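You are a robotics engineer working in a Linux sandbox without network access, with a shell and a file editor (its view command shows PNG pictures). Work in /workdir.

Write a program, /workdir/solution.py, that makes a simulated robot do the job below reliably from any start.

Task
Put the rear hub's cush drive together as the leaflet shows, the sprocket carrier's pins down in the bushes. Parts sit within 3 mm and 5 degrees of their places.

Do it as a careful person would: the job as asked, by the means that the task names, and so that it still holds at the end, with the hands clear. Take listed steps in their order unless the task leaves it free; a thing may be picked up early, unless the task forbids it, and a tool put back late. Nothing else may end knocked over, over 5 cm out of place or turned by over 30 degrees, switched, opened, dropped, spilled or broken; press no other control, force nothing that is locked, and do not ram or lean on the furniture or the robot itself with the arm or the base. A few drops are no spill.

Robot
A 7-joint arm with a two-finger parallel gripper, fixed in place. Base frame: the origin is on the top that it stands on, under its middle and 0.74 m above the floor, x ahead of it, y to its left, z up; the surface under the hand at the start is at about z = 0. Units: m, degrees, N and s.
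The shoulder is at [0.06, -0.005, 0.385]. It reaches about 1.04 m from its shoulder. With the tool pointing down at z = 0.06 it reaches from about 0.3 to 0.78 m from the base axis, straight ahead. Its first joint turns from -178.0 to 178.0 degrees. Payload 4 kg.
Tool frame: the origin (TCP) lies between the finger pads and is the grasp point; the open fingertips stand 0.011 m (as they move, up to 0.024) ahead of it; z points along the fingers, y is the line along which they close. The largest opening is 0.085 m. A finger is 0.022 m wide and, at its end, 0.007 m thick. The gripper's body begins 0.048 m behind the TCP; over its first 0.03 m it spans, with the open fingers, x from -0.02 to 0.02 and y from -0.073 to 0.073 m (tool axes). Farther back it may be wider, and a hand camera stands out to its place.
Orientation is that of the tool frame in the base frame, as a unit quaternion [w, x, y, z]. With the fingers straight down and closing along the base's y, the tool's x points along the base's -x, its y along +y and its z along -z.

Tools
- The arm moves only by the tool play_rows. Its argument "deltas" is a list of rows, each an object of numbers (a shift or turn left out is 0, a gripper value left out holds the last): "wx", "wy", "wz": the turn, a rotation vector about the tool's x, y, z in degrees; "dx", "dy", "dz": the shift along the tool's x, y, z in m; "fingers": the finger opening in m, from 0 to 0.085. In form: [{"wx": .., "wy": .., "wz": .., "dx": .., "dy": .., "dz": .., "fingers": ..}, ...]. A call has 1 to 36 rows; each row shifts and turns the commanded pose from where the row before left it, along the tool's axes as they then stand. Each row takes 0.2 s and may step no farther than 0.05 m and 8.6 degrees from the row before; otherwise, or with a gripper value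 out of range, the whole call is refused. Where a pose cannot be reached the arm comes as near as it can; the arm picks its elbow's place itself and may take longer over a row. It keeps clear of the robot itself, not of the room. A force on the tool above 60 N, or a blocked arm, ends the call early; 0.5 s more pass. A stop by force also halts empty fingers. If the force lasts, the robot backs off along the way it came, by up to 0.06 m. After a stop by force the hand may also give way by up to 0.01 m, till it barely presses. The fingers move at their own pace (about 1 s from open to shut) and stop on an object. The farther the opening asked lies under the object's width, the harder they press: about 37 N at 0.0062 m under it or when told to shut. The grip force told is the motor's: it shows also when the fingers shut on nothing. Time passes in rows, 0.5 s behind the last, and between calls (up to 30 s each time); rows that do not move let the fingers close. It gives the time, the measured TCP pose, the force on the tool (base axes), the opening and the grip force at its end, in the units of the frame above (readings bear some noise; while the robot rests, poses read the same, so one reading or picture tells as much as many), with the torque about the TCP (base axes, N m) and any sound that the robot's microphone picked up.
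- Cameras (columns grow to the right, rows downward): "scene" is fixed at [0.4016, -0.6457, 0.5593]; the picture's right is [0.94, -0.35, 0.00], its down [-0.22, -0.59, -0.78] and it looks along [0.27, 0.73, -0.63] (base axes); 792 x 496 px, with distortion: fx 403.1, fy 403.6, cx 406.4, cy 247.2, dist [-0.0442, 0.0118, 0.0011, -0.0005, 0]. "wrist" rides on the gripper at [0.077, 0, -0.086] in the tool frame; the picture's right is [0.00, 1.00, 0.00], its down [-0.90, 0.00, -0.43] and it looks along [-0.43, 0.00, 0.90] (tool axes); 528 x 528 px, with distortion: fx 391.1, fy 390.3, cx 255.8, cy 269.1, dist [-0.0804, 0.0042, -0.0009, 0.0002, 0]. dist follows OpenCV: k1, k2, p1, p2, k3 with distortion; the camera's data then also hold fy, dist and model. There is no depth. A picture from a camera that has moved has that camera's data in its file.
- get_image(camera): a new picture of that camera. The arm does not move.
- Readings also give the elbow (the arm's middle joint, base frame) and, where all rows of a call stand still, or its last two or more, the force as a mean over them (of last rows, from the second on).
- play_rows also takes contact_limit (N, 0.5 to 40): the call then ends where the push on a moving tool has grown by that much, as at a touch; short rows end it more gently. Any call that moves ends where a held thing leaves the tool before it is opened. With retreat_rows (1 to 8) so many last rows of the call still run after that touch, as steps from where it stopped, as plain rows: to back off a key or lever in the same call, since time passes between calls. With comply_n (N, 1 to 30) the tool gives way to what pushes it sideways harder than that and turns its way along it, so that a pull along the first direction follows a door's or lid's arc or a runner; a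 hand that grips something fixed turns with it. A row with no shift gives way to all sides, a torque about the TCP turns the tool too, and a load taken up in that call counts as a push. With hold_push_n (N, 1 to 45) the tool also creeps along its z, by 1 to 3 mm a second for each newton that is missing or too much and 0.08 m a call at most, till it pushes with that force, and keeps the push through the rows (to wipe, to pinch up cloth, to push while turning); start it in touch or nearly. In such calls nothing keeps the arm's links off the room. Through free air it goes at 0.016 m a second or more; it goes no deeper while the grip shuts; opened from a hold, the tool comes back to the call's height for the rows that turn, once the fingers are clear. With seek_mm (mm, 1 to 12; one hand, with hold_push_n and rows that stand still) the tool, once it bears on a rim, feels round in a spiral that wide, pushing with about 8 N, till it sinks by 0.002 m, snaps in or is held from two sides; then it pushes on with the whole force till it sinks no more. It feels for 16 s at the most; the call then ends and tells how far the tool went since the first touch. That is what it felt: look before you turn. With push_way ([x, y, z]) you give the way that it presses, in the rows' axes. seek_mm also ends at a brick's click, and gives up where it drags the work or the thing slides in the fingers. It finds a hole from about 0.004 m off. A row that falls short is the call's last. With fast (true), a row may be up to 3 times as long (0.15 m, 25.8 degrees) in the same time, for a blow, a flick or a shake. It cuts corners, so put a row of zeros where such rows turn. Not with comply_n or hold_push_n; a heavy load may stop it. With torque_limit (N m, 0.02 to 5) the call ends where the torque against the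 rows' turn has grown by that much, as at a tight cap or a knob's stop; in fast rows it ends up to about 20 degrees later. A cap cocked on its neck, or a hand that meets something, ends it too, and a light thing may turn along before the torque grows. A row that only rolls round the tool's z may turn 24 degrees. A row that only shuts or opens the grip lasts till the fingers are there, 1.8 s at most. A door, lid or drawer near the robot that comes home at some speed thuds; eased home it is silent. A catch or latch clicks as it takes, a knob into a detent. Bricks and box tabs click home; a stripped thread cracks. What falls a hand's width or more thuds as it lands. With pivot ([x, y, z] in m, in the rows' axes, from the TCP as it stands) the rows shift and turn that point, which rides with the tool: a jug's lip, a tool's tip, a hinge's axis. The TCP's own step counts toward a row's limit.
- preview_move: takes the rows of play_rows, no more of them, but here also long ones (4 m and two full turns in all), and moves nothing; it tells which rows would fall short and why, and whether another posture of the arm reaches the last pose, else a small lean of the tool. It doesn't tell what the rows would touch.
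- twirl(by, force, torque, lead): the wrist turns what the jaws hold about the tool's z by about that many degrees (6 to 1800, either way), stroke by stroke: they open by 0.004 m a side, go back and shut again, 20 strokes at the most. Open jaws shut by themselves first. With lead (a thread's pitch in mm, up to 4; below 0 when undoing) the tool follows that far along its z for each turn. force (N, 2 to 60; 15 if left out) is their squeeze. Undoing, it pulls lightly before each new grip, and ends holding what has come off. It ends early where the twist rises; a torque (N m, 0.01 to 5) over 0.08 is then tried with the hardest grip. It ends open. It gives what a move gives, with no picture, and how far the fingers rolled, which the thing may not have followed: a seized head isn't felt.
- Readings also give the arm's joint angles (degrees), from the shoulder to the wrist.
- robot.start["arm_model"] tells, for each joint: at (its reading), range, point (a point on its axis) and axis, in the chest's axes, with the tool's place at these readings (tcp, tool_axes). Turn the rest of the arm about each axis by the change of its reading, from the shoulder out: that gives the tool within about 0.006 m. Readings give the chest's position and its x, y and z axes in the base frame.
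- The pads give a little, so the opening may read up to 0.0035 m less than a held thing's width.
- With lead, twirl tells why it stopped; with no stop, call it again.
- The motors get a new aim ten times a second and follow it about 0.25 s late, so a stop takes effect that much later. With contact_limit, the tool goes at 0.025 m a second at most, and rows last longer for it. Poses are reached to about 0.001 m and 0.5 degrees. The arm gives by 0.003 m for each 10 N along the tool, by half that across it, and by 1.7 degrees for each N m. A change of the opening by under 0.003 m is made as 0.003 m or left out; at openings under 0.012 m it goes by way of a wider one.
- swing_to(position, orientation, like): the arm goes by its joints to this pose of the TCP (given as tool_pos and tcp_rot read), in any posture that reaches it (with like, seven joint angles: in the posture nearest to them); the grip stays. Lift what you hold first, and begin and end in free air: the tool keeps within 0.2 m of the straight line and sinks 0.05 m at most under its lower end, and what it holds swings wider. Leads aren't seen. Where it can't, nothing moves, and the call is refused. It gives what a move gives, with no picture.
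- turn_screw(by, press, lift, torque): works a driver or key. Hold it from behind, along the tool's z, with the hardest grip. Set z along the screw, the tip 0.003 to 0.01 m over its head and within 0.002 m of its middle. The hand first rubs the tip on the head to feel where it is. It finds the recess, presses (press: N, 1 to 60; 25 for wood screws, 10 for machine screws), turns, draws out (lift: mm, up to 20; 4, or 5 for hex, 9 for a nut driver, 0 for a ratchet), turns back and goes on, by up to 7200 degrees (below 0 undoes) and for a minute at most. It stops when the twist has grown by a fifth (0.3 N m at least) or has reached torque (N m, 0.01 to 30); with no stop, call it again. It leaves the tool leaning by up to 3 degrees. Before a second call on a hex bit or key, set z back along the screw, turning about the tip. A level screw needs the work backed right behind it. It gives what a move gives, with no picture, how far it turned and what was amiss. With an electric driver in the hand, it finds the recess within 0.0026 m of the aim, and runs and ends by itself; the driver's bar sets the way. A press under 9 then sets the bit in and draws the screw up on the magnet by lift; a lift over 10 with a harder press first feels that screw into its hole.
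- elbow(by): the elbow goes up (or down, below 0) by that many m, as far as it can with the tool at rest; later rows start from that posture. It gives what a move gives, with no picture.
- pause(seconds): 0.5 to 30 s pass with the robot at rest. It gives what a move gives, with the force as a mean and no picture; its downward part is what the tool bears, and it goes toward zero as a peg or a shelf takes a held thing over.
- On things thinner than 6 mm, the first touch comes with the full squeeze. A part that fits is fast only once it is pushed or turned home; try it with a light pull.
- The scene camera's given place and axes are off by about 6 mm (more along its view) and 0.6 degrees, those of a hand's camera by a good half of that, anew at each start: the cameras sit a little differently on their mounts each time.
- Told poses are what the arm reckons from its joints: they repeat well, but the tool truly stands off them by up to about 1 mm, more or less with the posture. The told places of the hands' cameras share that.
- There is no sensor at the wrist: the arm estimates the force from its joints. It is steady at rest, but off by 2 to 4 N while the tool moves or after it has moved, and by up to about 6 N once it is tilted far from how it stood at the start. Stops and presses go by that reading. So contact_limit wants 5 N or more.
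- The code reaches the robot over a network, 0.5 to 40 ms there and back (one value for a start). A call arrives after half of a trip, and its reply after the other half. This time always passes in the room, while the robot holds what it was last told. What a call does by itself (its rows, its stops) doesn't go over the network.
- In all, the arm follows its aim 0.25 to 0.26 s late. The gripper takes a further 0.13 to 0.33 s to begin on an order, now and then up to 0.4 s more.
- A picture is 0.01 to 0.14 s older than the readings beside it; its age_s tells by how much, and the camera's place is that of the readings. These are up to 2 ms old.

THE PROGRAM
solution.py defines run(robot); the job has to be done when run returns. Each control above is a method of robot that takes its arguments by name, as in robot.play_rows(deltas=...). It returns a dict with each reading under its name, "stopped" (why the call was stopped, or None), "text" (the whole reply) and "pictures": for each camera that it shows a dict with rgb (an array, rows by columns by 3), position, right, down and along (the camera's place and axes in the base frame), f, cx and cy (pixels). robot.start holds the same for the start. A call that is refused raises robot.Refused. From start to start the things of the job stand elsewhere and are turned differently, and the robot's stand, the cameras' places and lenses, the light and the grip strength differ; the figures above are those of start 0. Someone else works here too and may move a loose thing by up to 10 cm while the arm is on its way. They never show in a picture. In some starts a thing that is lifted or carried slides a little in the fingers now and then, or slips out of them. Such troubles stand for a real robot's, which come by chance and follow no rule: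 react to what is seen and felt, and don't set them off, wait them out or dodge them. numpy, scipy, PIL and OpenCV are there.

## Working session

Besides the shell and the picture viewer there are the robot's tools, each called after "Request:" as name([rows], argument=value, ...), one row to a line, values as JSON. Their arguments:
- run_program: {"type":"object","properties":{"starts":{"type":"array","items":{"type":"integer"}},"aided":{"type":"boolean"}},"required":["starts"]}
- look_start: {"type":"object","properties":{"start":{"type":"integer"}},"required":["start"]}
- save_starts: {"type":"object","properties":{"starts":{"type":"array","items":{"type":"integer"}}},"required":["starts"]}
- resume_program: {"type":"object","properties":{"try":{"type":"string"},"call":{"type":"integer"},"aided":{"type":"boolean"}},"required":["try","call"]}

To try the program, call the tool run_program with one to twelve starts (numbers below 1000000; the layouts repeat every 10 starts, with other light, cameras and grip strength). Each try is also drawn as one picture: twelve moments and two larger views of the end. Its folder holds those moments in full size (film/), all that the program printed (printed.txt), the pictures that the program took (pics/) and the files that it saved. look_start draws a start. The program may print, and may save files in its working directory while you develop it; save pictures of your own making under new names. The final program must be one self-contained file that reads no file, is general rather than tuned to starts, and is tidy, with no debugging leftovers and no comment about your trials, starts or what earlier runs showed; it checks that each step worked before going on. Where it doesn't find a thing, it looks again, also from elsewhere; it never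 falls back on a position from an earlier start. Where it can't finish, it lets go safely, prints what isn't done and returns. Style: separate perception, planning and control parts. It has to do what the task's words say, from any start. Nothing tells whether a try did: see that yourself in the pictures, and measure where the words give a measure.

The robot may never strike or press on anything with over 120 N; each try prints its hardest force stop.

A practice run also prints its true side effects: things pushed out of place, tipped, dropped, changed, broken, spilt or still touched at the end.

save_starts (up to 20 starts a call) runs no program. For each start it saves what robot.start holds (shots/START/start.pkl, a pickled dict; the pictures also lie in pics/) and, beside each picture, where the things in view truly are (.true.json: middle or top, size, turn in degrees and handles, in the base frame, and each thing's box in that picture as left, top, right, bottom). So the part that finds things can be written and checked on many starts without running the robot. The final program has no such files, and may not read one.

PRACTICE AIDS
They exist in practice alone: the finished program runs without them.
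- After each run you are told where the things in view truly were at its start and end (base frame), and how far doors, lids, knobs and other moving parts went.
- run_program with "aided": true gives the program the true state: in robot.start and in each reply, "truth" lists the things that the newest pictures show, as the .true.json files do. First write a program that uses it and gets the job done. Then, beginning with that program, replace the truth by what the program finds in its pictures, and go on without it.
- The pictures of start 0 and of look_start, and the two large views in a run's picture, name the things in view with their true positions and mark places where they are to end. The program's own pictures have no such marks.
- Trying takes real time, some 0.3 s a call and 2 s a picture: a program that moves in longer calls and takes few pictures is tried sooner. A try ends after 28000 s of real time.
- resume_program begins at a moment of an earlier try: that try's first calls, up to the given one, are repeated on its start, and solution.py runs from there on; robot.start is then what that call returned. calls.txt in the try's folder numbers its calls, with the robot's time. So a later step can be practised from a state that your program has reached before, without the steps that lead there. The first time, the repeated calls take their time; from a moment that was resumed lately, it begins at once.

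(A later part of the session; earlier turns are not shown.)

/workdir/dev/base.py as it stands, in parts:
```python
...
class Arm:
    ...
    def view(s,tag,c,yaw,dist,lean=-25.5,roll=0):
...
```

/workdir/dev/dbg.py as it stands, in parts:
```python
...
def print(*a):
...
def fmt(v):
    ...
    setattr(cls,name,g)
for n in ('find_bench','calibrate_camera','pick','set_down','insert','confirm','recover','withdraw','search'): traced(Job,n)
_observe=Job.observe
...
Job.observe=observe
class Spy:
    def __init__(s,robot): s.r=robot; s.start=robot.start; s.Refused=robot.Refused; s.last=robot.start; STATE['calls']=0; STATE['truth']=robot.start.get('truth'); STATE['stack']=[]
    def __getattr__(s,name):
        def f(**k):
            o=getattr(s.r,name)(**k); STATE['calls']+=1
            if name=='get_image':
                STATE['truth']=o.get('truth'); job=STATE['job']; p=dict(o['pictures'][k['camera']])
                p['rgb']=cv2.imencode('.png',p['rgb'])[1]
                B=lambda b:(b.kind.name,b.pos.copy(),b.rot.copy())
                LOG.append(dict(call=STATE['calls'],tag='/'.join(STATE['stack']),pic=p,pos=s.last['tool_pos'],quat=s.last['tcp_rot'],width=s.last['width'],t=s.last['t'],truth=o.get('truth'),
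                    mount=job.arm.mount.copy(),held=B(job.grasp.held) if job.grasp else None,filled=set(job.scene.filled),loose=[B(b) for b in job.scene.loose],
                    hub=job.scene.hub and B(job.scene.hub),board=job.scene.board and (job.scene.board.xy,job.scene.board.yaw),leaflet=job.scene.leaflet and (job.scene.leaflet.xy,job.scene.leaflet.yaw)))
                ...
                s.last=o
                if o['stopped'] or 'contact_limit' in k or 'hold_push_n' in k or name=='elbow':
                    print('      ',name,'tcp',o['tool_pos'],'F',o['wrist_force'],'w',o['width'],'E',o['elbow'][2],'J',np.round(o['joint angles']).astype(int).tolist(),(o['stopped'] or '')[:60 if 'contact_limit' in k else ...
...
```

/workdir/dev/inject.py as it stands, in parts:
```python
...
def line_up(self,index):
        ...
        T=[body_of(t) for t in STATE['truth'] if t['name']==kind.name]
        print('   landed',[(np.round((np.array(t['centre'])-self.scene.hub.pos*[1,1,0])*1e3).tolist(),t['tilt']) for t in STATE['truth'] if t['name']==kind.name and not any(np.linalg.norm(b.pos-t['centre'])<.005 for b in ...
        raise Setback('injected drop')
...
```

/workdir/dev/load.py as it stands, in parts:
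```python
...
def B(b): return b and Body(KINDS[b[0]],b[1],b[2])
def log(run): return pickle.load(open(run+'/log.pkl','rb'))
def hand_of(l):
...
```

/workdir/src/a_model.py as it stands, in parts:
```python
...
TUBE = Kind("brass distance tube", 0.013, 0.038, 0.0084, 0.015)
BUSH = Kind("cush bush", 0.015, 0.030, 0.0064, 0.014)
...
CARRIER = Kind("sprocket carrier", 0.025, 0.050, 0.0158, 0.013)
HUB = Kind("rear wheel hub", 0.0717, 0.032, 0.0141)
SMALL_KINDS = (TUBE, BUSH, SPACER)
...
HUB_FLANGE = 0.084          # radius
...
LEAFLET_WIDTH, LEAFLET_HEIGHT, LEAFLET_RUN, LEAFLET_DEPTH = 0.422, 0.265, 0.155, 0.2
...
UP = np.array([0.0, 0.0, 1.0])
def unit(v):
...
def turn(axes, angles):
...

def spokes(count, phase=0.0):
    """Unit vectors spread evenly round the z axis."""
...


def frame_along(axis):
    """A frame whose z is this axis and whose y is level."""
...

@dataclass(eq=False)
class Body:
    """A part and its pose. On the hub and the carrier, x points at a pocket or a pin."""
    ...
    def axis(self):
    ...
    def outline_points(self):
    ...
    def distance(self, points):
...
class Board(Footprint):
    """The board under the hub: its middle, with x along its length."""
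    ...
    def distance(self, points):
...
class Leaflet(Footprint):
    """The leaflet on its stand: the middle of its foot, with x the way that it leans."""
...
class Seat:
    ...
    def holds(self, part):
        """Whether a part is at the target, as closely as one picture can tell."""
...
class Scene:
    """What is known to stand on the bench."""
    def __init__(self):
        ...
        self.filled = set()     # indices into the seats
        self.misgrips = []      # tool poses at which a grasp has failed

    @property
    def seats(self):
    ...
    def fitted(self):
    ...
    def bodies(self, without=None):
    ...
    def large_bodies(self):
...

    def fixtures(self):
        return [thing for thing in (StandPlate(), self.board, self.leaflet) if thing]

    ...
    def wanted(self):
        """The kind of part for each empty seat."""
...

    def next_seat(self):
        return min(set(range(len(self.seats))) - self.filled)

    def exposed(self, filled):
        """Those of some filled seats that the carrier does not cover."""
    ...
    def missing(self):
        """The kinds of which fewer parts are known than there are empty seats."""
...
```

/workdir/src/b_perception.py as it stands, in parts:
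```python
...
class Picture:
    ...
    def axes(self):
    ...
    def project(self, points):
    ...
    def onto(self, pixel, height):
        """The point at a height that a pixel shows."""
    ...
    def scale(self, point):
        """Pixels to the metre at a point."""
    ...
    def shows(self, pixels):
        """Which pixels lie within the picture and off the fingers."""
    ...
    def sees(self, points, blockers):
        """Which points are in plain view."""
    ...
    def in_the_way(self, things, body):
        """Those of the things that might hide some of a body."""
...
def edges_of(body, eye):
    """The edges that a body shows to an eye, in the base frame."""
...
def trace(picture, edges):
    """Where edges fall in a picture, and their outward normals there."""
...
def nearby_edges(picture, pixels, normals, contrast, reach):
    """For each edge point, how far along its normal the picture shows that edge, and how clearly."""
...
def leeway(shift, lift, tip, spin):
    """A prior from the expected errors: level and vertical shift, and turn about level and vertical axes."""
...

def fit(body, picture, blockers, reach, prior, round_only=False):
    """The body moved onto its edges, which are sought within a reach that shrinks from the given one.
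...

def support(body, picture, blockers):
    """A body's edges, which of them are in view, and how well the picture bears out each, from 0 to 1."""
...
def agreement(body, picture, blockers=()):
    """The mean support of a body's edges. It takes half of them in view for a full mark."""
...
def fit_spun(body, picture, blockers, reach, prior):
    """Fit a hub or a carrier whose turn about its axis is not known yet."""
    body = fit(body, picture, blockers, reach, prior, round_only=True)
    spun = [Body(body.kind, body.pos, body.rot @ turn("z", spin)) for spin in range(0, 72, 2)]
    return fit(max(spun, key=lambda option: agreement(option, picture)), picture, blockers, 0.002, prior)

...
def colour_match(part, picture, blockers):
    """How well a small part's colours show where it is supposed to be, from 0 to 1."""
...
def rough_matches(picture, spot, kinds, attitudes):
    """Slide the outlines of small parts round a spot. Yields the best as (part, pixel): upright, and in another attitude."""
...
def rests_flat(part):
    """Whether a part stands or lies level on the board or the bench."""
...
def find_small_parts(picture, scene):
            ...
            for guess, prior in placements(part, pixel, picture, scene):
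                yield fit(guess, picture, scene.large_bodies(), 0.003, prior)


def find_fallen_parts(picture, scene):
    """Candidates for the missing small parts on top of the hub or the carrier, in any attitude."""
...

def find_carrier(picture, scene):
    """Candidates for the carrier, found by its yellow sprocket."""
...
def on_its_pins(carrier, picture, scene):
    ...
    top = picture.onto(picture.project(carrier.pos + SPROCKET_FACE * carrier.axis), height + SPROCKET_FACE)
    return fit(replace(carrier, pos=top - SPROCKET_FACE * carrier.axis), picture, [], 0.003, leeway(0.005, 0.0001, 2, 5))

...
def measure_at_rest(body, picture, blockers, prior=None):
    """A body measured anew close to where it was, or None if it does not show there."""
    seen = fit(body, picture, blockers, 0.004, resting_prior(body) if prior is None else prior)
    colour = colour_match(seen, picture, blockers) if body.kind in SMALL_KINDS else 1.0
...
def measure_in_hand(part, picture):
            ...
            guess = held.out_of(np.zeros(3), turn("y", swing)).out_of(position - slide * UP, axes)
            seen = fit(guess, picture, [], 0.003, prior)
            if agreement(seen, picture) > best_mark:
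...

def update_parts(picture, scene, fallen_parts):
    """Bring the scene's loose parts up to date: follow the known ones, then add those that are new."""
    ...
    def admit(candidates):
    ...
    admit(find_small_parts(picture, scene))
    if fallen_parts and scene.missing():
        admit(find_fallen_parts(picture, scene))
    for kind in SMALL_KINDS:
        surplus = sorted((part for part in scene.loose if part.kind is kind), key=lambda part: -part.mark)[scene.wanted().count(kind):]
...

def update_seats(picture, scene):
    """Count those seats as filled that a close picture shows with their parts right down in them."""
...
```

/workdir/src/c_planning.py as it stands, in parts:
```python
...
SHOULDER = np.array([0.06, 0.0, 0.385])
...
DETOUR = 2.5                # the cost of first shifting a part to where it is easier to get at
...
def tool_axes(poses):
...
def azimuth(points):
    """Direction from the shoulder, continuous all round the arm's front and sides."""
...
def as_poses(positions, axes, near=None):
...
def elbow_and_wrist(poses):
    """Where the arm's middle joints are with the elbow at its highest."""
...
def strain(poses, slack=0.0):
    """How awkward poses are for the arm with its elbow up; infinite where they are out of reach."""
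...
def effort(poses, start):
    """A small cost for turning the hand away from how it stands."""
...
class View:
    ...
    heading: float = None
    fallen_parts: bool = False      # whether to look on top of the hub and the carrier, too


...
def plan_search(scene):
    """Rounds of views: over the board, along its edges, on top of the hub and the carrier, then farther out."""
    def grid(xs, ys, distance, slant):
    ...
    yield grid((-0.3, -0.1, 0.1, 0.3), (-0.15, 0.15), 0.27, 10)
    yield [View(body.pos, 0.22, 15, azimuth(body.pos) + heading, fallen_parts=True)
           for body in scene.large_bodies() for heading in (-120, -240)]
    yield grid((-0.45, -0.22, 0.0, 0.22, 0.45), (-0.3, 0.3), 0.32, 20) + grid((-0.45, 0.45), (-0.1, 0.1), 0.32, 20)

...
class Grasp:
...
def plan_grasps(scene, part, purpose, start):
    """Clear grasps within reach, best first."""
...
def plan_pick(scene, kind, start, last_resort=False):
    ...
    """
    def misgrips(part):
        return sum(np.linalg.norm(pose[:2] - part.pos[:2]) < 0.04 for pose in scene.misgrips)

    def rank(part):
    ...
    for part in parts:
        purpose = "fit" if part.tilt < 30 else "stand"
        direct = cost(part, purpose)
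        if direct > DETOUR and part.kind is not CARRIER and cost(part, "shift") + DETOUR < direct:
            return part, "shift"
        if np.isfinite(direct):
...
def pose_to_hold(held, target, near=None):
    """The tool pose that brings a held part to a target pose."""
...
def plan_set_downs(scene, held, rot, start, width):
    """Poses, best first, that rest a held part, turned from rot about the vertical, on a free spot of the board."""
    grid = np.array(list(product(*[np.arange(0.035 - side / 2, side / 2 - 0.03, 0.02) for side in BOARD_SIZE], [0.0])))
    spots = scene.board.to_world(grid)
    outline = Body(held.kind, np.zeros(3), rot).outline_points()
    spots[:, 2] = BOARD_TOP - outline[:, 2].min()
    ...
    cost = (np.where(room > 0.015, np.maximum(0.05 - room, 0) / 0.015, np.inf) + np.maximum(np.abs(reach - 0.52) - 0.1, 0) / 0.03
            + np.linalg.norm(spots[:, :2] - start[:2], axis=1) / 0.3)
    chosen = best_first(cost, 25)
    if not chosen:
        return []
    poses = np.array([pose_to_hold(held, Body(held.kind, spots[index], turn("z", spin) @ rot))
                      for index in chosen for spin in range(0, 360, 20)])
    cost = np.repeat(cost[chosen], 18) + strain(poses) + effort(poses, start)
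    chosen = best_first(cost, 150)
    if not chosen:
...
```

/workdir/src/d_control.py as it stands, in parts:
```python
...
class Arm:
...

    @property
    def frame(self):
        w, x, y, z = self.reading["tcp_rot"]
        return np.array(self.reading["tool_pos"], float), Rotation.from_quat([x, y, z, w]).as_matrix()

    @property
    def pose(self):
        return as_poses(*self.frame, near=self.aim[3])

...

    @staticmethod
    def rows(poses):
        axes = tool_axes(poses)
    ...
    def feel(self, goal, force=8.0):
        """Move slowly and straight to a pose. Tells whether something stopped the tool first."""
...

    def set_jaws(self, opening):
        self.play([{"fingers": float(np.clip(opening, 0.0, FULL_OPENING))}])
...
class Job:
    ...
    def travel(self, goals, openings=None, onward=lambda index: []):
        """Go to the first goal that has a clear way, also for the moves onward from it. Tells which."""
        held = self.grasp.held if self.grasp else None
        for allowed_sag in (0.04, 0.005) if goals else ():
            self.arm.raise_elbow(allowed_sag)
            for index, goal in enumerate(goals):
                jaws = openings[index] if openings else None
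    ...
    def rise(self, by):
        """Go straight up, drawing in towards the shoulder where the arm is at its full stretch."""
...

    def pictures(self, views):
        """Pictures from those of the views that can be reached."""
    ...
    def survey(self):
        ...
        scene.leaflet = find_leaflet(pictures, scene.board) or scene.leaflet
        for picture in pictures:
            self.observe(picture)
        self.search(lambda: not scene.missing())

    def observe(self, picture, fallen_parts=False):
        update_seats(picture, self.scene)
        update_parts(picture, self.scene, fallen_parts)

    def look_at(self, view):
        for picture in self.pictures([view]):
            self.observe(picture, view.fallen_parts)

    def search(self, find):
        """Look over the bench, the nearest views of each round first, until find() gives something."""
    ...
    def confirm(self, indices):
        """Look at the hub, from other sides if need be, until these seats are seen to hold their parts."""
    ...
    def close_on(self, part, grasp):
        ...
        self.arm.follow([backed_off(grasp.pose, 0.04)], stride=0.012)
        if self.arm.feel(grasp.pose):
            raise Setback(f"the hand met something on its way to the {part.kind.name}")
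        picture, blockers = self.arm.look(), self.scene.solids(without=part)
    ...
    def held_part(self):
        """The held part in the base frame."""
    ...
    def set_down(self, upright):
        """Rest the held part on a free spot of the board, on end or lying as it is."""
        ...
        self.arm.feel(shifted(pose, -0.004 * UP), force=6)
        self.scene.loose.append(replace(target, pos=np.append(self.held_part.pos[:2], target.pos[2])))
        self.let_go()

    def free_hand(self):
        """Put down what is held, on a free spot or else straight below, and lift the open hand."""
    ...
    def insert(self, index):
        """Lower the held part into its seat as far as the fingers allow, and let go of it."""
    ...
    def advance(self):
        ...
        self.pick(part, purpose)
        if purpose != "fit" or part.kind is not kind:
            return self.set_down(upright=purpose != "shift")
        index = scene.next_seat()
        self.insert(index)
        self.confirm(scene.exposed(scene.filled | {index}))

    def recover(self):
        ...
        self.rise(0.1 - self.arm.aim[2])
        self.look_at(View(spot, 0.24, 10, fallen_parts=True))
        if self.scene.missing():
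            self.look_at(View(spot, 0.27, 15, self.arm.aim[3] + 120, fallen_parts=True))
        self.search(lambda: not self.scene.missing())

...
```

```bash
cd /workdir && cut -c1-200 runs/014_start400/trace.txt | grep -v "search $" | sed -n '8,150p' | uniq | sed 's/ E 0.*\] / /; s/stopped in row/STOP/'; grep -A12 "DROP" runs/014_start407/trace.txt | grep -v "search $\|play_rows\|elbow" | cut -c1-160
```

```text
      observe 7 [] ['cush '] 
      observe 8 [] [] 
[54s c26] pick tube[349.5, 427.6, 31.0]t0.0 fit
      observe 8 [] [] 
       play_rows tcp [0.3492, 0.427, 0.0582] F [0.3, 0.2, -0.1] w 0.0425 
[71s c34] insert 0
DROP 0 brass distance tube [3.0, 6.0, 13.0] from hub [3.0, 6.0, 60.0]
   landed [([-3.0, -6.0, 55.0], 71)]
Looking again: injected drop.
[82s c42] recover
      observe 8 [] [] 
[88s c47] pick tube[203.8, 372.6, 48.6]t83.2 shift
      observe 8 [] [] 
       play_rows tcp [0.2047, 0.3768, 0.075] F [0.8, -0.1, 0.0] w 0.0425 
[106s c55] set_down
       play_rows tcp [0.233, 0.5488, 0.0473] F [0.5, -0.8, 2.1] w 0.026 
[117s c62] pick tube[232.1, 544.5, 27.0]t83.7 shift
      observe 8 [] [] 
       play_rows tcp [0.2312, 0.5424, 0.0423] F [-0.1, 0.1, 0.7] w 0.042 
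[130s c70] set_down
       play_rows tcp [0.2304, 0.5418, 0.043] F [0.9, 0.5, 0.7] w 0.0255 STOP 6: the force on the tool changed by as much a
[140s c77] pick tube[231.6, 544.3, 26.0]t86.8 shift
      observe 8 [] [] 
       play_rows tcp [0.2312, 0.5412, 0.0431] F [1.2, 2.1, 0.6] w 0.042 
[152s c85] set_down
       play_rows tcp [0.2303, 0.5429, 0.0439] F [0.7, -0.7, 0.4] w 0.0255 STOP 6: the force on the tool changed by as much a
[162s c92] pick tube[231.3, 544.5, 25.9]t87.2 shift
      observe 8 [] [] 
       play_rows tcp [0.2282, 0.542, 0.0435] F [0.6, 0.0, 0.4] w 0.042 
[175s c100] set_down
       play_rows tcp [0.2302, 0.5425, 0.0449] F [1.1, 0.0, 0.9] w 0.026 STOP 6: the force on the tool changed by as much a
[185s c107] pick tube[231.4, 544.5, 26.1]t86.7 shift
      observe 8 [] [] 
       play_rows tcp [0.2341, 0.5467, 0.0437] F [0.2, 1.1, -0.6] w 0.042 
       play_rows tcp [0.2341, 0.5463, 0.0938] F [-0.6, 1.1, -3.6] w 0.0 STOP 9: the held thing left the tool; the commanded pose is now the measured one
Looking again: the arm stopped short (STOP 9: the held thing left the tool; the commanded pose is now the measured one).
[198s c115] recover
      observe 8 [] [] 
[203s c120] pick tube[231.0, 547.6, 25.0]t90.0 shift
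      observe 8 [] [] 
       play_rows tcp [0.2311, 0.5505, 0.0457] F [0.5, 1.9, 1.2] w 0.042 
[219s c128] set_down
       play_rows tcp [0.2317, 0.5478, 0.0459] F [-0.4, 0.1, -0.2] w 0.0255 STOP 6: the force on the tool changed by as much a
[228s c135] pick tube[231.8, 544.3, 25.1]t89.7 shift
      observe 8 [] [] 
       play_rows tcp [0.2311, 0.5423, 0.0474] F [0.5, 1.0, -0.7] w 0.042 
[241s c143] set_down
       play_rows tcp [0.2303, 0.5422, 0.0472] F [1.0, 2.4, -1.2] w 0.0255 STOP 6: the force on the tool changed by as much a
[250s c150] pick tube[230.8, 544.2, 25.2]t89.5 shift
      observe 8 [] [] 
       play_rows tcp [0.2313, 0.5478, 0.0461] F [1.3, 0.5, -0.2] w 0.042 
[263s c158] set_down
       play_rows tcp [0.2305, 0.5479, 0.0461] F [0.1, 0.5, -0.2] w 0.0255 STOP 6: the force on the tool changed by as much a
[272s c165] pick tube[231.0, 544.2, 25.1]t89.7 shift
      observe 8 [] [] 
       play_rows tcp [0.2308, 0.5476, 0.0476] F [-0.2, -0.1, -0.8] w 0.042 
[285s c173] set_down
       play_rows tcp [0.2312, 0.5474, 0.0476] F [-0.8, -0.1, -0.1] w 0.0255 STOP 6: the force on the tool changed by as much a
[295s c180] pick tube[231.1, 544.0, 25.0]t89.9 shift
      observe 8 [] [] 
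       play_rows tcp [0.2307, 0.5421, 0.0468] F [1.3, -1.1, -1.6] w 0.042 
[307s c188] set_down
       play_rows tcp [0.2306, 0.5426, 0.0475] F [0.1, 0.6, 1.5] w 0.0255 STOP 6: the force on the tool changed by as much a
[316s c195] pick tube[231.1, 544.9, 25.1]t89.8 shift
      observe 8 [] [] 
       play_rows tcp [0.2322, 0.5485, 0.0476] F [0.2, 0.2, -0.9] w 0.042 
[329s c203] set_down
       play_rows tcp [0.232, 0.5481, 0.0617] F [0.8, 0.0, 1.1] w 0.0 STOP 4: the held thing left the tool; the commanded pose is now the measured one
Looking again: the arm stopped short (STOP 4: the held thing left the tool; the commanded pose is now the measured one).
[333s c207] recover
      observe 8 [] [] 
[338s c212] pick tube[229.0, 545.0, 25.0]t90.0 shift
      observe 8 [] [] 
       play_rows tcp [0.2295, 0.5477, 0.0457] F [1.2, 1.4, -0.2] w 0.0425 
[353s c220] set_down
       play_rows tcp [0.2313, 0.5479, 0.0464] F [0.9, -0.2, 2.6] w 0.0255 STOP 6: the force on the tool changed by as much a
[362s c227] pick tube[231.4, 544.4, 25.1]t89.8 shift
      observe 8 [] [] 
       play_rows tcp [0.2314, 0.5472, 0.0459] F [0.6, 1.4, 0.0] w 0.042 
[375s c235] set_down
       play_rows tcp [0.2314, 0.5476, 0.0462] F [2.5, -0.7, 1.0] w 0.0255 STOP 6: the force on the tool changed by as much a
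[384s c242] pick tube[231.7, 544.6, 25.1]t89.8 shift
      observe 8 [] [] 
       play_rows tcp [0.2319, 0.5482, 0.0474] F [-0.3, 0.7, -0.1] w 0.042 
       play_rows tcp [0.2326, 0.5489, 0.0981] F [-0.8, -0.3, -3.9] w 0.0 STOP 8: the held thing left the tool; the commanded pose is now the measured 
Looking again: the arm stopped short (STOP 8: the held thing left the tool; the commanded pose is now the measured one).
[397s c250] recover
      observe 8 [] [] 
[402s c255] pick tube[234.0, 550.1, 25.0]t90.0 shift
      observe 8 [] [] 
       play_rows tcp [0.2349, 0.553, 0.0457] F [0.4, 0.1, -0.2] w 0.0425 
[417s c263] set_down
       play_rows tcp [0.2316, 0.5466, 0.0457] F [0.0, -0.3, 0.6] w 0.0255 STOP 6: the force on the tool changed by as much a
[427s c270] pick tube[231.4, 543.0, 25.1]t89.8 shift
      observe 8 [] [] 
       play_rows tcp [0.2322, 0.5475, 0.0461] F [1.6, 2.4, 0.4] w 0.042 
[439s c278] set_down
       play_rows tcp [0.2319, 0.5486, 0.0461] F [-0.3, -0.7, 1.4] w 0.0255 STOP 6: the force on the tool changed by as much a
[449s c285] pick tube[231.8, 545.2, 25.0]t90.0 shift
      observe 8 [] [] 
       play_rows tcp [0.2326, 0.5496, 0.0463] F [1.4, -0.7, 0.2] w 0.042 
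[461s c293] set_down
       play_rows tcp [0.2314, 0.5492, 0.0444] F [1.6, 1.0, -0.3] w 0.0255 STOP 6: the force on the tool changed by as much a
[471s c300] pick tube[231.4, 545.3, 25.0]t90.0 shift
      observe 8 [] [] 
       play_rows tcp [0.2319, 0.5485, 0.0461] F [1.1, 2.0, 0.6] w 0.042 
       play_rows tcp [0.2315, 0.5487, 0.0904] F [1.5, -0.6, -2.3] w 0.0 STOP 6: the held thing left the tool; the commanded pose is now the measured o
Looking again: the arm stopped short (STOP 6: the held thing left the tool; the commanded pose is now the measured one).
[482s c308] recover
      observe 8 [] [] 
[488s c313] pick tube[234.3, 545.9, 25.0]t90.0 shift
      observe 8 [] [] 
       play_rows tcp [0.2348, 0.5489, 0.0471] F [0.2, 1.4, 0.2] w 0.042 
[503s c321] set_down
       play_rows tcp [0.2313, 0.5478, 0.0471] F [1.1, 1.5, -0.1] w 0.0255 STOP 6: the force on the tool changed by as much a
[512s c328] pick tube[231.2, 543.9, 25.1]t89.8 shift
      observe 8 [] [] 
       play_rows tcp [0.232, 0.5472, 0.0477] F [-0.1, 0.4, -0.9] w 0.042 
       play_rows tcp [0.2322, 0.5472, 0.0925] F [-0.2, -0.8, -2.6] w 0.0 STOP 6: the held thing left the tool; the commanded pose is now the measured
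Looking again: the arm stopped short (STOP 6: the held thing left the tool; the commanded pose is now the measured one).
[524s c336] recover
      observe 8 [] [] 
[530s c341] pick tube[219.6, 547.0, 25.0]t90.0 shift
      observe 8 [] [] 
       play_rows tcp [0.2204, 0.5496, 0.0455] F [1.0, 1.9, -1.4] w 0.042 
[544s c349] set_down
       play_rows tcp [0.2313, 0.5486, 0.0463] F [0.7, 1.0, -0.1] w 0.0255 STOP 6: the force on the tool changed by as much a
[554s c356] pick tube[231.6, 545.0, 25.0]t90.0 shift
      observe 8 [] [] 
       play_rows tcp [0.2318, 0.5488, 0.0457] F [0.8, 2.3, -1.0] w 0.042 
[566s c364] set_down
       play_rows tcp [0.2313, 0.548, 0.0461] F [0.6, 0.5, 1.0] w 0.0255 STOP 6: the force on the tool changed by as much a
[576s c371] withdraw
Not done. Still to fit: brass distance tube, cush bush, cush bush, cush bush, cush bush, cush bush, sprocket carrier, black axle spacer.
DROP 0 brass distance tube [-30.0, 26.0, 12.0] from hub [-29.0, 27.0, 59.0]
   landed [([-45.0, 28.0, 51.0], 47)]
Looking again: injected drop.
[97s c48] recover
      observe 8 [] [] FALSE ['bush[255.0, 812.6, 15.0]t90.0', 'tube[112.5, 506.9, 45.7]t47.8']
[103s c53] pick tube[112.5, 506.9, 45.7]t47.8 stand
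      observe 8 [] [] FALSE ['bush[255.0, 812.6, 15.0]t90.0', 'tube[112.5, 507.7, 50.4]t37.6']
[125s c62] set_down
--
DROP 1 cush bush [4.0, -25.0, 15.0] from hub [50.0, -25.0, 58.0]
   landed [([50.0, -26.0, 59.0], 0)]
Looking again: injected drop.
[194s c105] recover
      observe 7 [0] [] FALSE ['bush[255.0, 812.6, 15.0]t90.0']
[199s c110] pick bush[210.2, 454.2, 54.1]t8.7 fit
      observe 7 [0] [] FALSE ['bush[255.0, 812.6, 15.0]t90.0']
[216s c118] insert 1
[226s c125] confirm {0, 1}
--
DROP 2 cush bush [-22.0, 59.0, 15.0] from hub [-7.0, 104.0, 58.0]
   landed [([-8.0, 105.0, 27.0], 0)]
Looking again: injected drop.
[250s c142] recover
      observe 6 [0, 1] [] FALSE ['bush[255.0, 812.6, 15.0]t90.0']
[256s c147] pick bush[148.8, 585.3, 27.0]t0.0 fit
      observe 6 [0, 1] [] FALSE ['bush[255.0, 812.6, 15.0]t90.0']
[271s c155] insert 2
[281s c162] confirm {0, 1, 2}
--
DROP 3 cush bush [0.0, 11.0, 23.0] from hub [-38.0, 38.0, 65.0]
   landed [([-37.0, 39.0, 59.0], 0)]
Looking again: injected drop.
[305s c179] recover
      observe 5 [0, 1, 2] [] 
[310s c184] pick bush[118.7, 518.3, 57.9]t0.6 fit
      observe 5 [0, 1, 2] [] 
[327s c192] insert 3
[336s c199] confirm {0, 1, 2, 3}
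--
DROP 5 cush bush [-2.0, -11.0, 20.0] from hub [13.0, -55.0, 62.0]
   landed [([12.0, -55.0, 59.0], 180)]
Looking again: injected drop.
[418s c250] recover
      observe 3 [0, 1, 2, 3, 4] [] 
[423s c255] pick bush[171.2, 423.0, 54.4]t10.8 fit
      observe 3 [0, 1, 2, 3, 4] [] 
[440s c263] insert 5
[450s c270] confirm {0, 1, 2, 3, 4, 5}
--
DROP 6 sprocket carrier [-2.0, -18.0, 23.0] from hub [-2.0, -18.0, 85.0]
   landed [([-5.0, -27.0, 69.0], 0)]
Looking again: injected drop.
[475s c287] recover
      observe 2 [0, 1, 2, 3, 4, 5] [] 
[481s c292] pick carrier[150.9, 453.5, 69.9]t0.7 fit
      observe 2 [0, 1, 2, 3, 4, 5] [] 
[494s c300] insert 6
[503s c307] confirm {6}
--
DROP 7 black axle spacer [1.0, -11.0, 6.0] from hub [2.0, -12.0, 94.0]
   landed [([1.0, -10.0, 104.0], 0)]
Looking again: injected drop.
[526s c324] recover
      observe 0 [0, 1, 2, 3, 4, 5, 6] ['black'] 
      observe 0 [0, 1, 2, 3, 4, 5, 6] ['black'] 
      observe 0 [0, 1, 2, 3, 4, 5, 6, 7] [] 
[548s c335] withdraw
The cush drive is together.
```

```bash
cd /workdir && sed -n '/c209\]/,/c300\]/p' runs/014_start406/trace.txt | grep "J \[\|pick\|recover" | sed 's/F \[.*\] w/w/' | cut -c1-130 | head -40; grep -c preview runs/014_start406/trace.txt; python3 - <<'E'
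import pickle
s=pickle.load(open('shots/0/start.pkl','rb'))
print([(j['range']) for j in s['arm_model']['joints']] if 'joints' in s['arm_model'] else s['arm_model'])
L=pickle.load(open('runs/014_start406/log.pkl','rb'))
print([(i,l['call'],l['tag']) for i,l in enumerate(L) if 205<l['call']<300])
E
```

```text
[379s c217] recover
[385s c222] pick bush[202.9, 377.3, 48.3]t66.7 shift
       play_rows tcp [0.1928, 0.3777, 0.0735] w 0.0461 E 0.584 J [64, 62, -43, 111, -103, -68, 152] 
[408s c229] recover
       elbow tcp [0.1785, 0.3816, 0.1001] w 0.0461 E 0.66 J [85, 49, -13, 111, -125, -47, 167] 
[413s c233] pick bush[217.3, 367.1, 44.4]t17.6 fit
       elbow tcp [0.1956, 0.3637, 0.1703] w 0.0853 E 0.393 J [21, 90, -106, 118, -97, -96, 175] 
[424s c237] recover
       elbow tcp [0.2147, 0.3644, 0.1303] w 0.0461 E 0.7161 J [54, 38, -18, 117, -152, -26, 136] 
[430s c241] pick bush[216.1, 355.6, 50.2]t42.9 stand
       play_rows tcp [0.2177, 0.3523, 0.0766] w 0.0461 E 0.642 J [32, 53, -41, 124, -102, -25, 156] stopped in row 14: the force o
[446s c247] recover
       elbow tcp [0.2188, 0.3484, 0.1063] w 0.0461 E 0.683 J [34, 45, -36, 124, -119, -21, 172] 
[450s c251] pick bush[124.6, 654.1, 15.0]t90.0 stand
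       elbow tcp [0.2253, 0.3245, 0.1707] w 0.0853 E 0.7092 J [20, 40, -54, 125, -127, -34, 174] 
       play_rows tcp [0.1385, 0.6529, 0.0342] w 0.0461 E 0.392 J [57, 90, -56, 35, -152, -75, 101] 
       play_rows tcp [0.136, 0.6535, 0.0338] w 0.0461 E 0.392 J [58, 90, -56, 35, -152, -75, 101] 
       elbow tcp [0.1364, 0.6533, 0.084] w 0.0296 E 0.451 J [60, 82, -41, 38, -169, -75, 105] 
       play_rows tcp [0.2036, 0.5859, 0.0391] w 0.0296 E 0.456 J [101, 80, -1, 64, -117, -72, 37] stopped in row 6: the force on t
[483s c274] pick bush[223.9, 585.9, 27.0]t0.0 fit
       play_rows tcp [0.2231, 0.5857, 0.0511] w 0.0461 E 0.5448 J [60, 68, -32, 69, -142, -53, 82] 
[502s c284] recover
       elbow tcp [0.2167, 0.3581, 0.1022] w 0.0299 E 0.6839 J [45, 45, -30, 118, -133, -28, 174] 
       play_rows tcp [0.2245, 0.519, 0.0516] w 0.0299 E 0.546 J [49, 68, -45, 83, -125, -54, 169] stopped in row 6: the force on t
       elbow tcp [0.2243, 0.5193, 0.1113] w 0.04 E 0.594 J [50, 61, -44, 83, -134, -57, 174] 
       elbow tcp [0.2229, 0.3336, 0.171] w 0.0853 E 0.703 J [21, 42, -55, 124, -126, -36, 171] 
       elbow tcp [0.2229, 0.3336, 0.1709] w 0.0853 E 0.7031 J [21, 42, -55, 124, -126, -36, 171] 
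       elbow tcp [0.2229, 0.3336, 0.1709] w 0.0853 E 0.7031 J [21, 42, -55, 124, -126, -36, 171] 
[525s c316] pick bush[229.2, 513.5, 27.0]t90.0 shift
       elbow tcp [0.3131, 0.3027, 0.2873] w 0.0853 E 0.4999 J [-13, 75, -112, 117, -112, -78, 175] 
       play_rows tcp [0.228, 0.5147, 0.0485] w 0.0464 E 0.4209 J [39, 86, -77, 84, -96, -77, 160] 
       elbow tcp [0.2276, 0.5152, 0.0994] w 0.0296 E 0.5901 J [49, 62, -44, 85, -131, -54, 175] 
       play_rows tcp [0.2226, 0.5483, 0.0494] w 0.0296 E 0.5321 J [51, 70, -46, 77, -126, -56, 173] stopped in row 6: the force on
[554s c333] pick bush[223.7, 545.4, 27.0]t90.0 shift
       elbow tcp [0.2223, 0.549, 0.1092] w 0.04 E 0.5649 J [50, 65, -50, 77, -128, -62, 175] 
       play_rows tcp [0.2241, 0.5484, 0.0478] w 0.0461 E 0.5321 J [51, 70, -46, 78, -125, -55, 173] 
       elbow tcp [0.2237, 0.5485, 0.098] w 0.0296 E 0.5641 J [51, 65, -47, 77, -129, -60, 175] 
       play_rows tcp [0.2224, 0.5487, 0.0477] w 0.0296 E 0.525 J [51, 71, -48, 77, -123, -57, 172] stopped in row 6: the force on 
[577s c350] pick bush[223.4, 545.7, 27.1]t89.7 shift
       elbow tcp [0.2225, 0.5484, 0.1082] w 0.04 E 0.566 J [50, 65, -49, 77, -129, -61, 175] 
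21
{'at': [-2.7, 37.31, -39.17, 88.99, 25.48, 62.89, 137.49], 'range': [[-175.0, 175.0], [-126.0, 126.0], [-175.0, 175.0], [2.0, 145.0], [-175.0, 175.0], [-117.0, 117.0], [-175.0, 175.0]], 'point': [[0.06, 0.0, -0.1283], [0.0597, -0.0054, 0.0], [0.1868, -0.0177, 0.1674], [0.3112, -0.0186, 0.3371], [0.4451, 0.1118, 0.2446], [0.5145, 0.1756, 0.1963], [0.5143, 0.1757, 0.0288]], 'axis': [[0.0, 0.0, 1.0], [0.047, 0.9989, 0.0], [-0.6055, 0.0285, -0.7953], [-0.4654, 0.798, 0.3829], [-0.6562, -0.6014, 0.4558], [-0.6756, 0.7372, 0.0], [0.0, 0.0001, 1.0]], 'slides': [False, False, False, False, False, False, False], 'tcp': [0.5143, 0.1757, -0.1132], 'tool_axes': [[-1.0, 0.0, 0.0], [0.0, 1.0, -0.0001], [0.0, -0.0001, -1.0]]}
[(46, 207, 'pick'), (47, 217, 'insert'), (48, 222, 'recover'), (49, 225, 'pick'), (50, 228, 'pick'), (51, 233, 'recover'), (52, 237, 'pick'), (53, 241, 'recover'), (54, 244, 'pick'), (55, 251, 'recover'), (56, 260, 'pick'), (57, 263, 'pick'), (58, 270, 'set_down'), (59, 277, 'pick'), (60, 280, 'pick'), (61, 294, 'recover')]
```

```bash
cd /workdir && grep -n "fit(" src/*.py | grep -v "def " | wc -l && cat > /tmp/t24.py <<'E'
exec(open('/workdir/dev/load.py').read())
L=log('/workdir/runs/014_start400'); l=[x for x in L if x['call']>220][0]
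s=Scene(); s.hub=B(l['hub']); s.board=Board(*l['board']); s.leaflet=Leaflet(*l['leaflet']); 
l=[x for x in L if x['call']>227 and x['tag']=='pick'][0]; s.loose=[B(b) for b in l['loose']]
t=[b for b in s.loose if b.kind is TUBE][0]; start=as_poses(*hand_of(l)[:2])
print(t.pos,t.axis)
for yaw in range(0,180,15):
    t.rot=frame_along(spokes(1,yaw)[0]); t0=time.time()
    g=plan_grasps(s,t,'stand',start); print(yaw,[(round(x.cost,2),x.pose[3:].round().tolist()) for x in g[:2]],round(time.time()-t0,2))
E
python3 /tmp/t24.py
```

```text
9
[0.231 0.544 0.025] [-0.137 -0.991  0.003]
0 [(np.float64(1.25), [-180.0, 0.0, 38.0]), (np.float64(1.3), [-0.0, 0.0, 38.0])] 0.13
15 [(np.float64(1.66), [15.0, 0.0, 32.0]), (np.float64(1.7), [-165.0, 0.0, 32.0])] 0.13
30 [(np.float64(2.38), [30.0, 0.0, 32.0]), (np.float64(2.53), [30.0, 0.0, 38.0])] 0.16
45 [(np.float64(3.07), [45.0, 0.0, 32.0]), (np.float64(3.36), [45.0, 0.0, 32.0])] 0.16
60 [(np.float64(3.93), [60.0, 0.0, 32.0]), (np.float64(3.95), [60.0, 0.0, 32.0])] 0.17
75 [(np.float64(4.31), [-285.0, 0.0, 32.0]), (np.float64(4.33), [-285.0, 0.0, 32.0])] 0.13
90 [(np.float64(3.85), [-270.0, 0.0, 32.0]), (np.float64(3.88), [-270.0, 0.0, 32.0])] 0.2
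105 [(np.float64(3.26), [-255.0, 0.0, 32.0]), (np.float64(3.29), [-255.0, 0.0, 32.0])] 0.38
120 [(np.float64(2.19), [-240.0, 0.0, 32.0]), (np.float64(2.2), [-240.0, 0.0, 38.0])] 0.12
135 [(np.float64(1.41), [-45.0, 0.0, 32.0]), (np.float64(1.71), [-45.0, 0.0, 32.0])] 0.45
150 [(np.float64(1.26), [-30.0, 0.0, 38.0]), (np.float64(1.43), [-30.0, 0.0, 38.0])] 0.23
165 [(np.float64(1.25), [-15.0, 0.0, 38.0]), (np.float64(1.4), [-15.0, 0.0, 38.0])] 0.15
```

```bash
cd /workdir && python3 - <<'E'
import re
def sub(s,a,b,n=1):
    assert s.count(a)==n,(a,s.count(a)); return s.replace(a,b)

# ---------- model
s=open('src/a_model.py').read()
s=sub(s,"""        self.misgrips = []      # tool poses at which a grasp has failed
""","""        self.misgrips = []      # tool poses at which a grasp has failed
        self.put_aside = []     # places to which parts were shifted
""")
s=sub(s,"""    def next_seat(self):
        return min(set(range(len(self.seats))) - self.filled)
""","""    def free_seats(self, kind, without=None):
        \"\"\"The empty seats for a kind that no loose part lies across.\"\"\"
        def blocked(target):
            return any(target.distance(part.outline_points()).min() < 0.002 for part in self.loose if part is not without)

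        return [index for index, seat in enumerate(self.seats)
                if seat.target.kind is kind and index not in self.filled and not blocked(seat.target)]
""")
s=sub(s,"""def spokes(""","""def count_near(places, point, within):
    return sum(np.linalg.norm(point[..., :2] - place[:2], axis=-1) < within for place in places)


def spokes(""")
open('src/a_model.py','w').write(s)

# ---------- perception
s=open('src/b_perception.py').read()
a=s.index("def fit(body, picture"); b=s.index("def support(")
s=s[:a]+'''def edge_equations(body, picture, blockers, reach, round_only):
    """Rows for the edge points of a body: how each moves with its shift and turn, how far it is off, and its weight.

    Distances in the picture count in units of the reach, which is given in pixels.
    """
    edges = edges_of(body, picture.position)
    if round_only:
        edges = edges[np.abs(np.sum((edges[:, :3] - body.pos) * edges[:, 3:6], axis=1)) < 1e-6]
    points, (pixels, normals) = edges[:, :3], trace(picture, edges)
    misses, clarity = nearby_edges(picture, pixels, normals, edges[:, 9:], reach)
    slopes = np.sum((picture.project(points + 1e-5 * np.eye(3)[:, None]) - pixels) * normals, axis=-1).T * 1e5
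    weights = clarity * picture.sees(points, blockers) * min(reach, 2.0) ** 2
    return np.column_stack([slopes / reach, np.cross(points - body.pos, slopes) / reach, misses / reach, weights])


def fit(body, pictures, blockers, reach, prior, round_only=False):
    """The body moved onto its edges, which are sought within a reach that shrinks from the given one.

    The prior weighs shifts along, and turns about, the base axes.
    """
    drift, hiding = np.zeros(6), [picture.in_the_way(blockers, body) for picture in pictures]
    for reaches in np.geomspace([max(reach * picture.scale(body.pos), 2.5) for picture in pictures], 1.5, 5):
        rows = np.vstack([edge_equations(body, *view, round_only) for view in zip(pictures, hiding, reaches)])
        jacobian, misses, step = rows[:, :6], rows[:, 6], np.zeros(6)
        for strictness in (1, 2, 3):
            weights = rows[:, 7] / (1 + (strictness * (misses - jacobian @ step)) ** 2)
            step = np.linalg.solve((jacobian.T * weights) @ jacobian + prior, jacobian.T @ (weights * misses) - prior @ drift)
        body = Body(body.kind, body.pos + step[:3], Rotation.from_rotvec(step[3:]).as_matrix() @ body.rot)
        drift += step
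    return body


'''+s[b:]
s=sub(s,"body = fit(body, picture, blockers, reach, prior, round_only=True)","body = fit(body, [picture], blockers, reach, prior, round_only=True)")
s=sub(s,"agreement(option, picture)), picture, blockers, 0.002, prior)","agreement(option, picture)), [picture], blockers, 0.002, prior)")
s=sub(s,"yield fit(guess, picture, scene","yield fit(guess, [picture], scene")
s=sub(s,"carrier.axis), picture, [], 0.003","carrier.axis), [picture], [], 0.003")
s=sub(s,"seen = fit(body, picture, blockers, 0.004","seen = fit(body, [picture], blockers, 0.004")
s=sub(s,"seen = fit(guess, picture, [], 0.003, prior)","seen = fit(guess, [picture], [], 0.003, prior)")
a=s.index("def find_fallen_parts("); b=s.index("def find_carrier(")
s=s[:a]+s[b:]
s=sub(s,"def update_parts(picture, scene, fallen_parts):","def update_parts(picture, scene):")
s=sub(s,"""    if fallen_parts and scene.missing():
        admit(find_fallen_parts(picture, scene))
""","")
a=s.index("def update_seats(")
s=s[:a]+'''# --- on top of the hub and the carrier --------------------------------------------

def shows_seated(picture, scene, seat):
    """Whether a picture from close above shows a part right down in a seat."""
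    sight = picture.position - seat.target.pos
    if np.linalg.norm(sight) > 0.36 or unit(sight)[2] < 0.7:
        return False
    blockers = [scene.hub, *scene.fitted()]
    seen = fit(seat.target, [picture], blockers, 0.003, leeway(0.001, 0.003, 1, 5))
    return agreement(seen, picture, blockers) > 0.32 and seat.holds(seen)


def update_seats(pictures, scene, indices, needed):
    """Count those of some seats as filled that enough of the pictures show so."""
    for index in sorted(set(indices) - scene.filled):
        seat = scene.seats[index]
        ready = seat.target.kind in (TUBE, BUSH) or scene.filled >= set(range(index))
        if ready and sum(shows_seated(picture, scene, seat) for picture in pictures) >= needed:
            scene.filled.add(index)
            scene.loose = [part for part in scene.loose if np.linalg.norm(part.pos - seat.target.pos) > 0.015]


def register(picture, body, blockers):
    """Shift a picture's camera so that it shows a resting body just where that is known to be."""
    seen = measure_at_rest(body, picture, blockers, leeway(0.003, 0.002, 0.01, 2))
    if seen:
        picture.told = picture.told[0] + body.pos - seen.pos, picture.told[1]


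def fallen_candidates(picture, scene, under):
    """The likeliest small parts, in any attitude, that one picture shows on a body. Their depth is uncertain."""
    kinds = [kind for kind in SMALL_KINDS if kind in scene.wanted()]
    attitudes = [np.eye(3)] + [frame_along(axis) for axis in spokes(24)[:12]]
    attitudes += [frame_along(unit(axis + rise * UP)) for axis in spokes(12) for rise in (0.6, 1.7)]
    spots = under.pos + [[x, y, 0.028] for x, y in product(np.arange(-0.1, 0.11, 0.033), repeat=2) if np.hypot(x, y) < 0.115]
    found = []
    for spot in spots[picture.shows(picture.project(spots))]:
        for part, pixel in rough_matches(picture, spot, kinds, attitudes):
            seen = fit(replace(part, pos=picture.onto(pixel, spot[2])), [picture], [], 0.003, leeway(0.01, 0.01, 15, 15))
            found.append(replace(seen, mark=agreement(seen, picture) * (0.3 + 0.7 * colour_match(seen, picture, []))))
    return sorted(found, key=lambda part: -part.mark)[:25]


def find_fallen_parts(pictures, scene, under):
    """The small parts on a body that pictures from several sides agree on."""
    blockers = [*scene.large_bodies(), *scene.fitted()]

    def mark(part):
        marks = [agreement(part, picture, blockers) * (0.3 + 0.7 * colour_match(part, picture, blockers)) for picture in pictures]
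        return (np.mean(marks) + np.min(marks)) / 2

    def rough_mark(part):
        return sum(nearby_edges(picture, *trace(picture, edges), edges[:, 9:], 4.0)[1].mean()
                   for picture in pictures for edges in [edges_of(part, picture.position)])

    found = []
    for picture in pictures:
        for part in fallen_candidates(picture, scene, under):
            heights = under.pos[2] + np.arange(-0.004, 0.052, 0.005)
            guess = max((replace(part, pos=picture.onto(picture.project(part.pos), z)) for z in heights), key=rough_mark)
            seen = fit(guess, pictures, blockers, 0.004, leeway(0.01, 0.01, 15, 15))
            found.append(replace(seen, mark=mark(seen)))
    return sorted(found, key=lambda part: -part.mark)


def update_fallen_parts(pictures, scene, under):
    """Bring up to date what lies on a body, from pictures that show it from several sides."""
    scene.loose = [part for part in scene.loose if part.kind is CARRIER or rests_flat(part)
                   or np.linalg.norm(part.pos[:2] - under.pos[:2]) > 0.11]
    for part in find_fallen_parts(pictures, scene, under):
        others = [body for body in scene.bodies() if body.kind in SMALL_KINDS]
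        if (part.mark > 0.2 and all(np.linalg.norm(part.pos - other.pos) > 0.022 for other in others)
                and all(body.distance(part.pos) > 0.0 for body in scene.large_bodies())):
            scene.loose.append(part)
'''
open('src/b_perception.py','w').write(s)

# ---------- planning
s=open('src/c_planning.py').read()
s=sub(s,"    fallen_parts: bool = False      # whether to look on top of the hub and the carrier, too\n","")
s=sub(s,"over the board, along its edges, on top of the hub and the carrier, then farther out","over the board, along its edges, then farther out")
s=sub(s,"""    yield [View(body.pos, 0.22, 15, azimuth(body.pos) + heading, fallen_parts=True)
           for body in scene.large_bodies() for heading in (-120, -240)]
""","")
s=sub(s,"""    def misgrips(part):
        return sum(np.linalg.norm(pose[:2] - part.pos[:2]) < 0.04 for pose in scene.misgrips)
""","""    def misgrips(part):
        return count_near(scene.misgrips, part.pos, 0.04)
""")
s=sub(s,"""        purpose = "fit" if part.tilt < 30 else "stand"
        direct = cost(part, purpose)
        if direct > DETOUR and part.kind is not CARRIER and cost(part, "shift") + DETOUR < direct:
""","""        if part.kind is kind and not scene.free_seats(kind, without=part) and part.distance(scene.hub.pos) > HUB_FLANGE:
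            continue
        purpose = "fit" if part.tilt < 30 else "stand"
        direct, detour = cost(part, purpose), DETOUR * (1 + 2 * count_near(scene.put_aside, part.pos, 0.03))
        if direct > detour and part.kind is not CARRIER and cost(part, "shift") + detour < direct:
""")
s=sub(s,"""            + np.linalg.norm(spots[:, :2] - start[:2], axis=1) / 0.3)
""","""            + np.linalg.norm(spots[:, :2] - start[:2], axis=1) / 0.3 + count_near(scene.put_aside, spots, 0.03))
""")
s=sub(s,"""    poses = np.array([pose_to_hold(held, Body(held.kind, spots[index], turn("z", spin) @ rot))
                      for index in chosen for spin in range(0, 360, 20)])
    cost = np.repeat(cost[chosen], 18) + strain(poses) + effort(poses, start)
""","""    placed = [Body(held.kind, spots[index], turn("z", spin) @ rot) for index in chosen for spin in range(0, 360, 20)]
    poses = np.array([pose_to_hold(held, part) for part in placed])
    lengthwise = np.array([part.axis[:2] @ unit(part.pos[:2] - SHOULDER[:2]) for part in placed])
    cost = np.repeat(cost[chosen], 18) + strain(poses) + effort(poses, start) + 4 * lengthwise ** 2
""")
s=sub(s,'''"""Poses, best first, that rest a held part, turned from rot about the vertical, on a free spot of the board."""''',
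'''"""Poses, best first, that rest a held part, turned from rot about the vertical, on a free spot of the board.

    A lying part is best laid across the arm's reach: so it is easiest to stand up.
    """''')
s=sub(s,'''@dataclass(eq=False)
class View:''','''def rest_pose(bearing):
    """A pose high over the bench, and the joint angles that reach it with the elbow up and the wrist unturned."""
    position = SHOULDER * [1, 1, 0] + 0.42 * spokes(1, bearing)[0] + 0.36 * UP
    return np.append(position, [bearing - 180, 0.0, 0.0]), [bearing, 18.0, 0.0, 92.0, 0.0, 70.0, 0.0]


@dataclass(eq=False)
class View:''')
open('src/c_planning.py','w').write(s)

# ---------- control
s=open('src/d_control.py').read()
s=sub(s,'''    @staticmethod
    def rows(''','''    @property
    def wrist_flipped(self):
        """Whether the wrist has rolled over, which leaves its joints little room."""
        roll, bend = self.reading["joint angles"][4:6]
        return abs(roll) > 90 and bend < -5

    @staticmethod
    def rows(''')
s=sub(s,'''    def set_jaws(''','''    def swing(self, pose, joint_angles):
        """Go to a pose by the joints, in the posture nearest to some joint angles."""
        x, y, z, w = Rotation.from_matrix(tool_axes(pose)).as_quat()
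        with suppress(self.robot.Refused):
            self.reading = self.robot.swing_to(position=pose[:3].tolist(), orientation=[w, x, y, z], like=joint_angles)
            self.aim = as_poses(*self.frame, near=pose[3])

    def set_jaws(''')
s=sub(s,'''        held = self.grasp.held if self.grasp else None
''','''        held = self.grasp.held if self.grasp else None
        if goals and not held and self.arm.wrist_flipped:
            self.straighten_arm()
''')
s=sub(s,'''    def pictures(self, views):''','''    def straighten_arm(self):
        """Go up above everything on the bench and bring the arm back to its usual posture there."""
        pose, joint_angles = rest_pose(float(azimuth(self.arm.aim)))
        for _ in range(6):
            with suppress(Setback):
                self.rise(min(pose[2] - self.arm.aim[2], 0.08))
        if self.arm.aim[2] > LEAFLET_HEIGHT:
            self.arm.swing(pose, joint_angles)

    def pictures(self, views):''')
s=sub(s,'''        for picture in pictures:
            self.observe(picture)
        self.search(lambda: not scene.missing())

    def observe(self, picture, fallen_parts=False):
        update_seats(picture, self.scene)
        update_parts(picture, self.scene, fallen_parts)

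    def look_at(self, view):
        for picture in self.pictures([view]):
            self.observe(picture, view.fallen_parts)
''','''        update_seats(pictures, scene, range(len(scene.seats)), needed=2)
        for picture in pictures:
            self.observe(picture)
        self.search(lambda: not scene.missing())

    def observe(self, picture):
        update_parts(picture, self.scene)

    def look_at(self, view):
        for picture in self.pictures([view]):
            self.observe(picture)

    def inspect(self, body):
        """Look at the hub or the carrier from three sides for what has fallen into a seat or lies on top."""
        scene, centre = self.scene, body.pos + 0.025 * UP
        headings = sorted(azimuth(centre) + np.array([-285, -180, -75]), reverse=self.arm.aim[3] > azimuth(centre) - 180)
        pictures = list(self.pictures(View(centre, 0.21, 20, heading) for heading in headings))
        for picture in pictures:
            register(picture, body, scene.fitted())
        update_seats(pictures, scene, range(len(scene.seats)), needed=2)
        for picture in pictures:
            self.observe(picture)
        if len(pictures) > 1:
            update_fallen_parts(pictures, scene, body)
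''')
s=sub(s,"            update_seats(picture, self.scene)\n","            update_seats([picture], self.scene, indices, needed=1)\n")
s=sub(s,'''        if self.arm.feel(grasp.pose):
''','''        if self.arm.feel(grasp.pose) and np.linalg.norm(self.arm.aim[:3] - grasp.pose[:3]) > 0.003:
''')
s=sub(s,'''        self.scene.loose.append(replace(target, pos=np.append(self.held_part.pos[:2], target.pos[2])))
''','''        self.scene.loose.append(replace(target, pos=np.append(self.held_part.pos[:2], target.pos[2])))
        if target.tilt > 30:
            self.scene.put_aside.append(target.pos)
''')
s=sub(s,'''        if purpose != "fit" or part.kind is not kind:
            return self.set_down(upright=purpose != "shift")
        index = scene.next_seat()
        self.insert(index)
        self.confirm(scene.exposed(scene.filled | {index}))
''','''        free = scene.free_seats(kind)
        if purpose != "fit" or part.kind is not kind or not free:
            return self.set_down(upright=purpose != "shift")
        self.insert(free[0])
        self.confirm(scene.exposed(scene.filled | {free[0]}))
''')
s=sub(s,'''        self.look_at(View(spot, 0.24, 10, fallen_parts=True))
        if self.scene.missing():
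            self.look_at(View(spot, 0.27, 15, self.arm.aim[3] + 120, fallen_parts=True))
''','''        self.look_at(View(spot, 0.24))
        for body in sorted(self.scene.platforms(), key=lambda body: np.linalg.norm(body.pos - spot)):
            if self.scene.missing() or np.linalg.norm(body.pos[:2] - spot[:2]) < 0.1 and body not in self.scene.loose:
                self.inspect(body)
''')
open('src/d_control.py','w').write(s)
s=open('src/a_model.py').read()
s=sub(s,'''    def fixtures(self):''','''    def platforms(self):
        """The large bodies on which a part can come to lie."""
        covered = any(body.kind is CARRIER for body in self.fitted())
        return [body for body in self.large_bodies() if not (covered and body.kind is HUB)]

    def fixtures(self):''')
open('src/a_model.py','w').write(s)
s=open('dev/dbg.py').read()
s=sub(s,"'withdraw','search')","'withdraw','inspect','straighten_arm')")
s=sub(s,"name=='elbow':","name in ('elbow','swing_to'):")
s=sub(s,"class Spy:","""_ufp=update_fallen_parts
def update_fallen_parts(pictures,scene,under):
    t0=time.process_time(); _ufp(pictures,scene,under)
    print('      fallen',len(pictures),[fmt(p)+f'm{p.mark:.2f}' for p in scene.loose if not rests_flat(p)],sorted(scene.filled),round(time.process_time()-t0,1))
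class Spy:""")
open('dev/dbg.py','w').write(s)
s=open('dev/inject.py').read()
s=sub(s,"np.round((np.array(t['centre'])-self.scene.hub.pos*[1,1,0])*1e3)","np.round(np.array(t['centre'])*1e3)")
open('dev/inject.py','w').write(s)
E
./build.sh dev/dbg.py dev/inject.py; python3 - <<'E'
exec(open('/workdir/dev/load.py').read())
p,j=rest_pose(60.); e,w=elbow_and_wrist(p); print(p,strain(p),e,w)
a=np.degrees(np.arccos(unit(e-SHOULDER)[2])); b=np.degrees(np.arccos(unit(e-SHOULDER)@unit(w-e))); print(a,b,180-a-b)
E
```

```text
built
[   0.27     0.364    0.36  -120.       0.       0.   ] 0.0 [0.124 0.111 0.786] [0.27  0.364 0.669]
17.71314232973776 94.01416926797091 68.27268840229132
```

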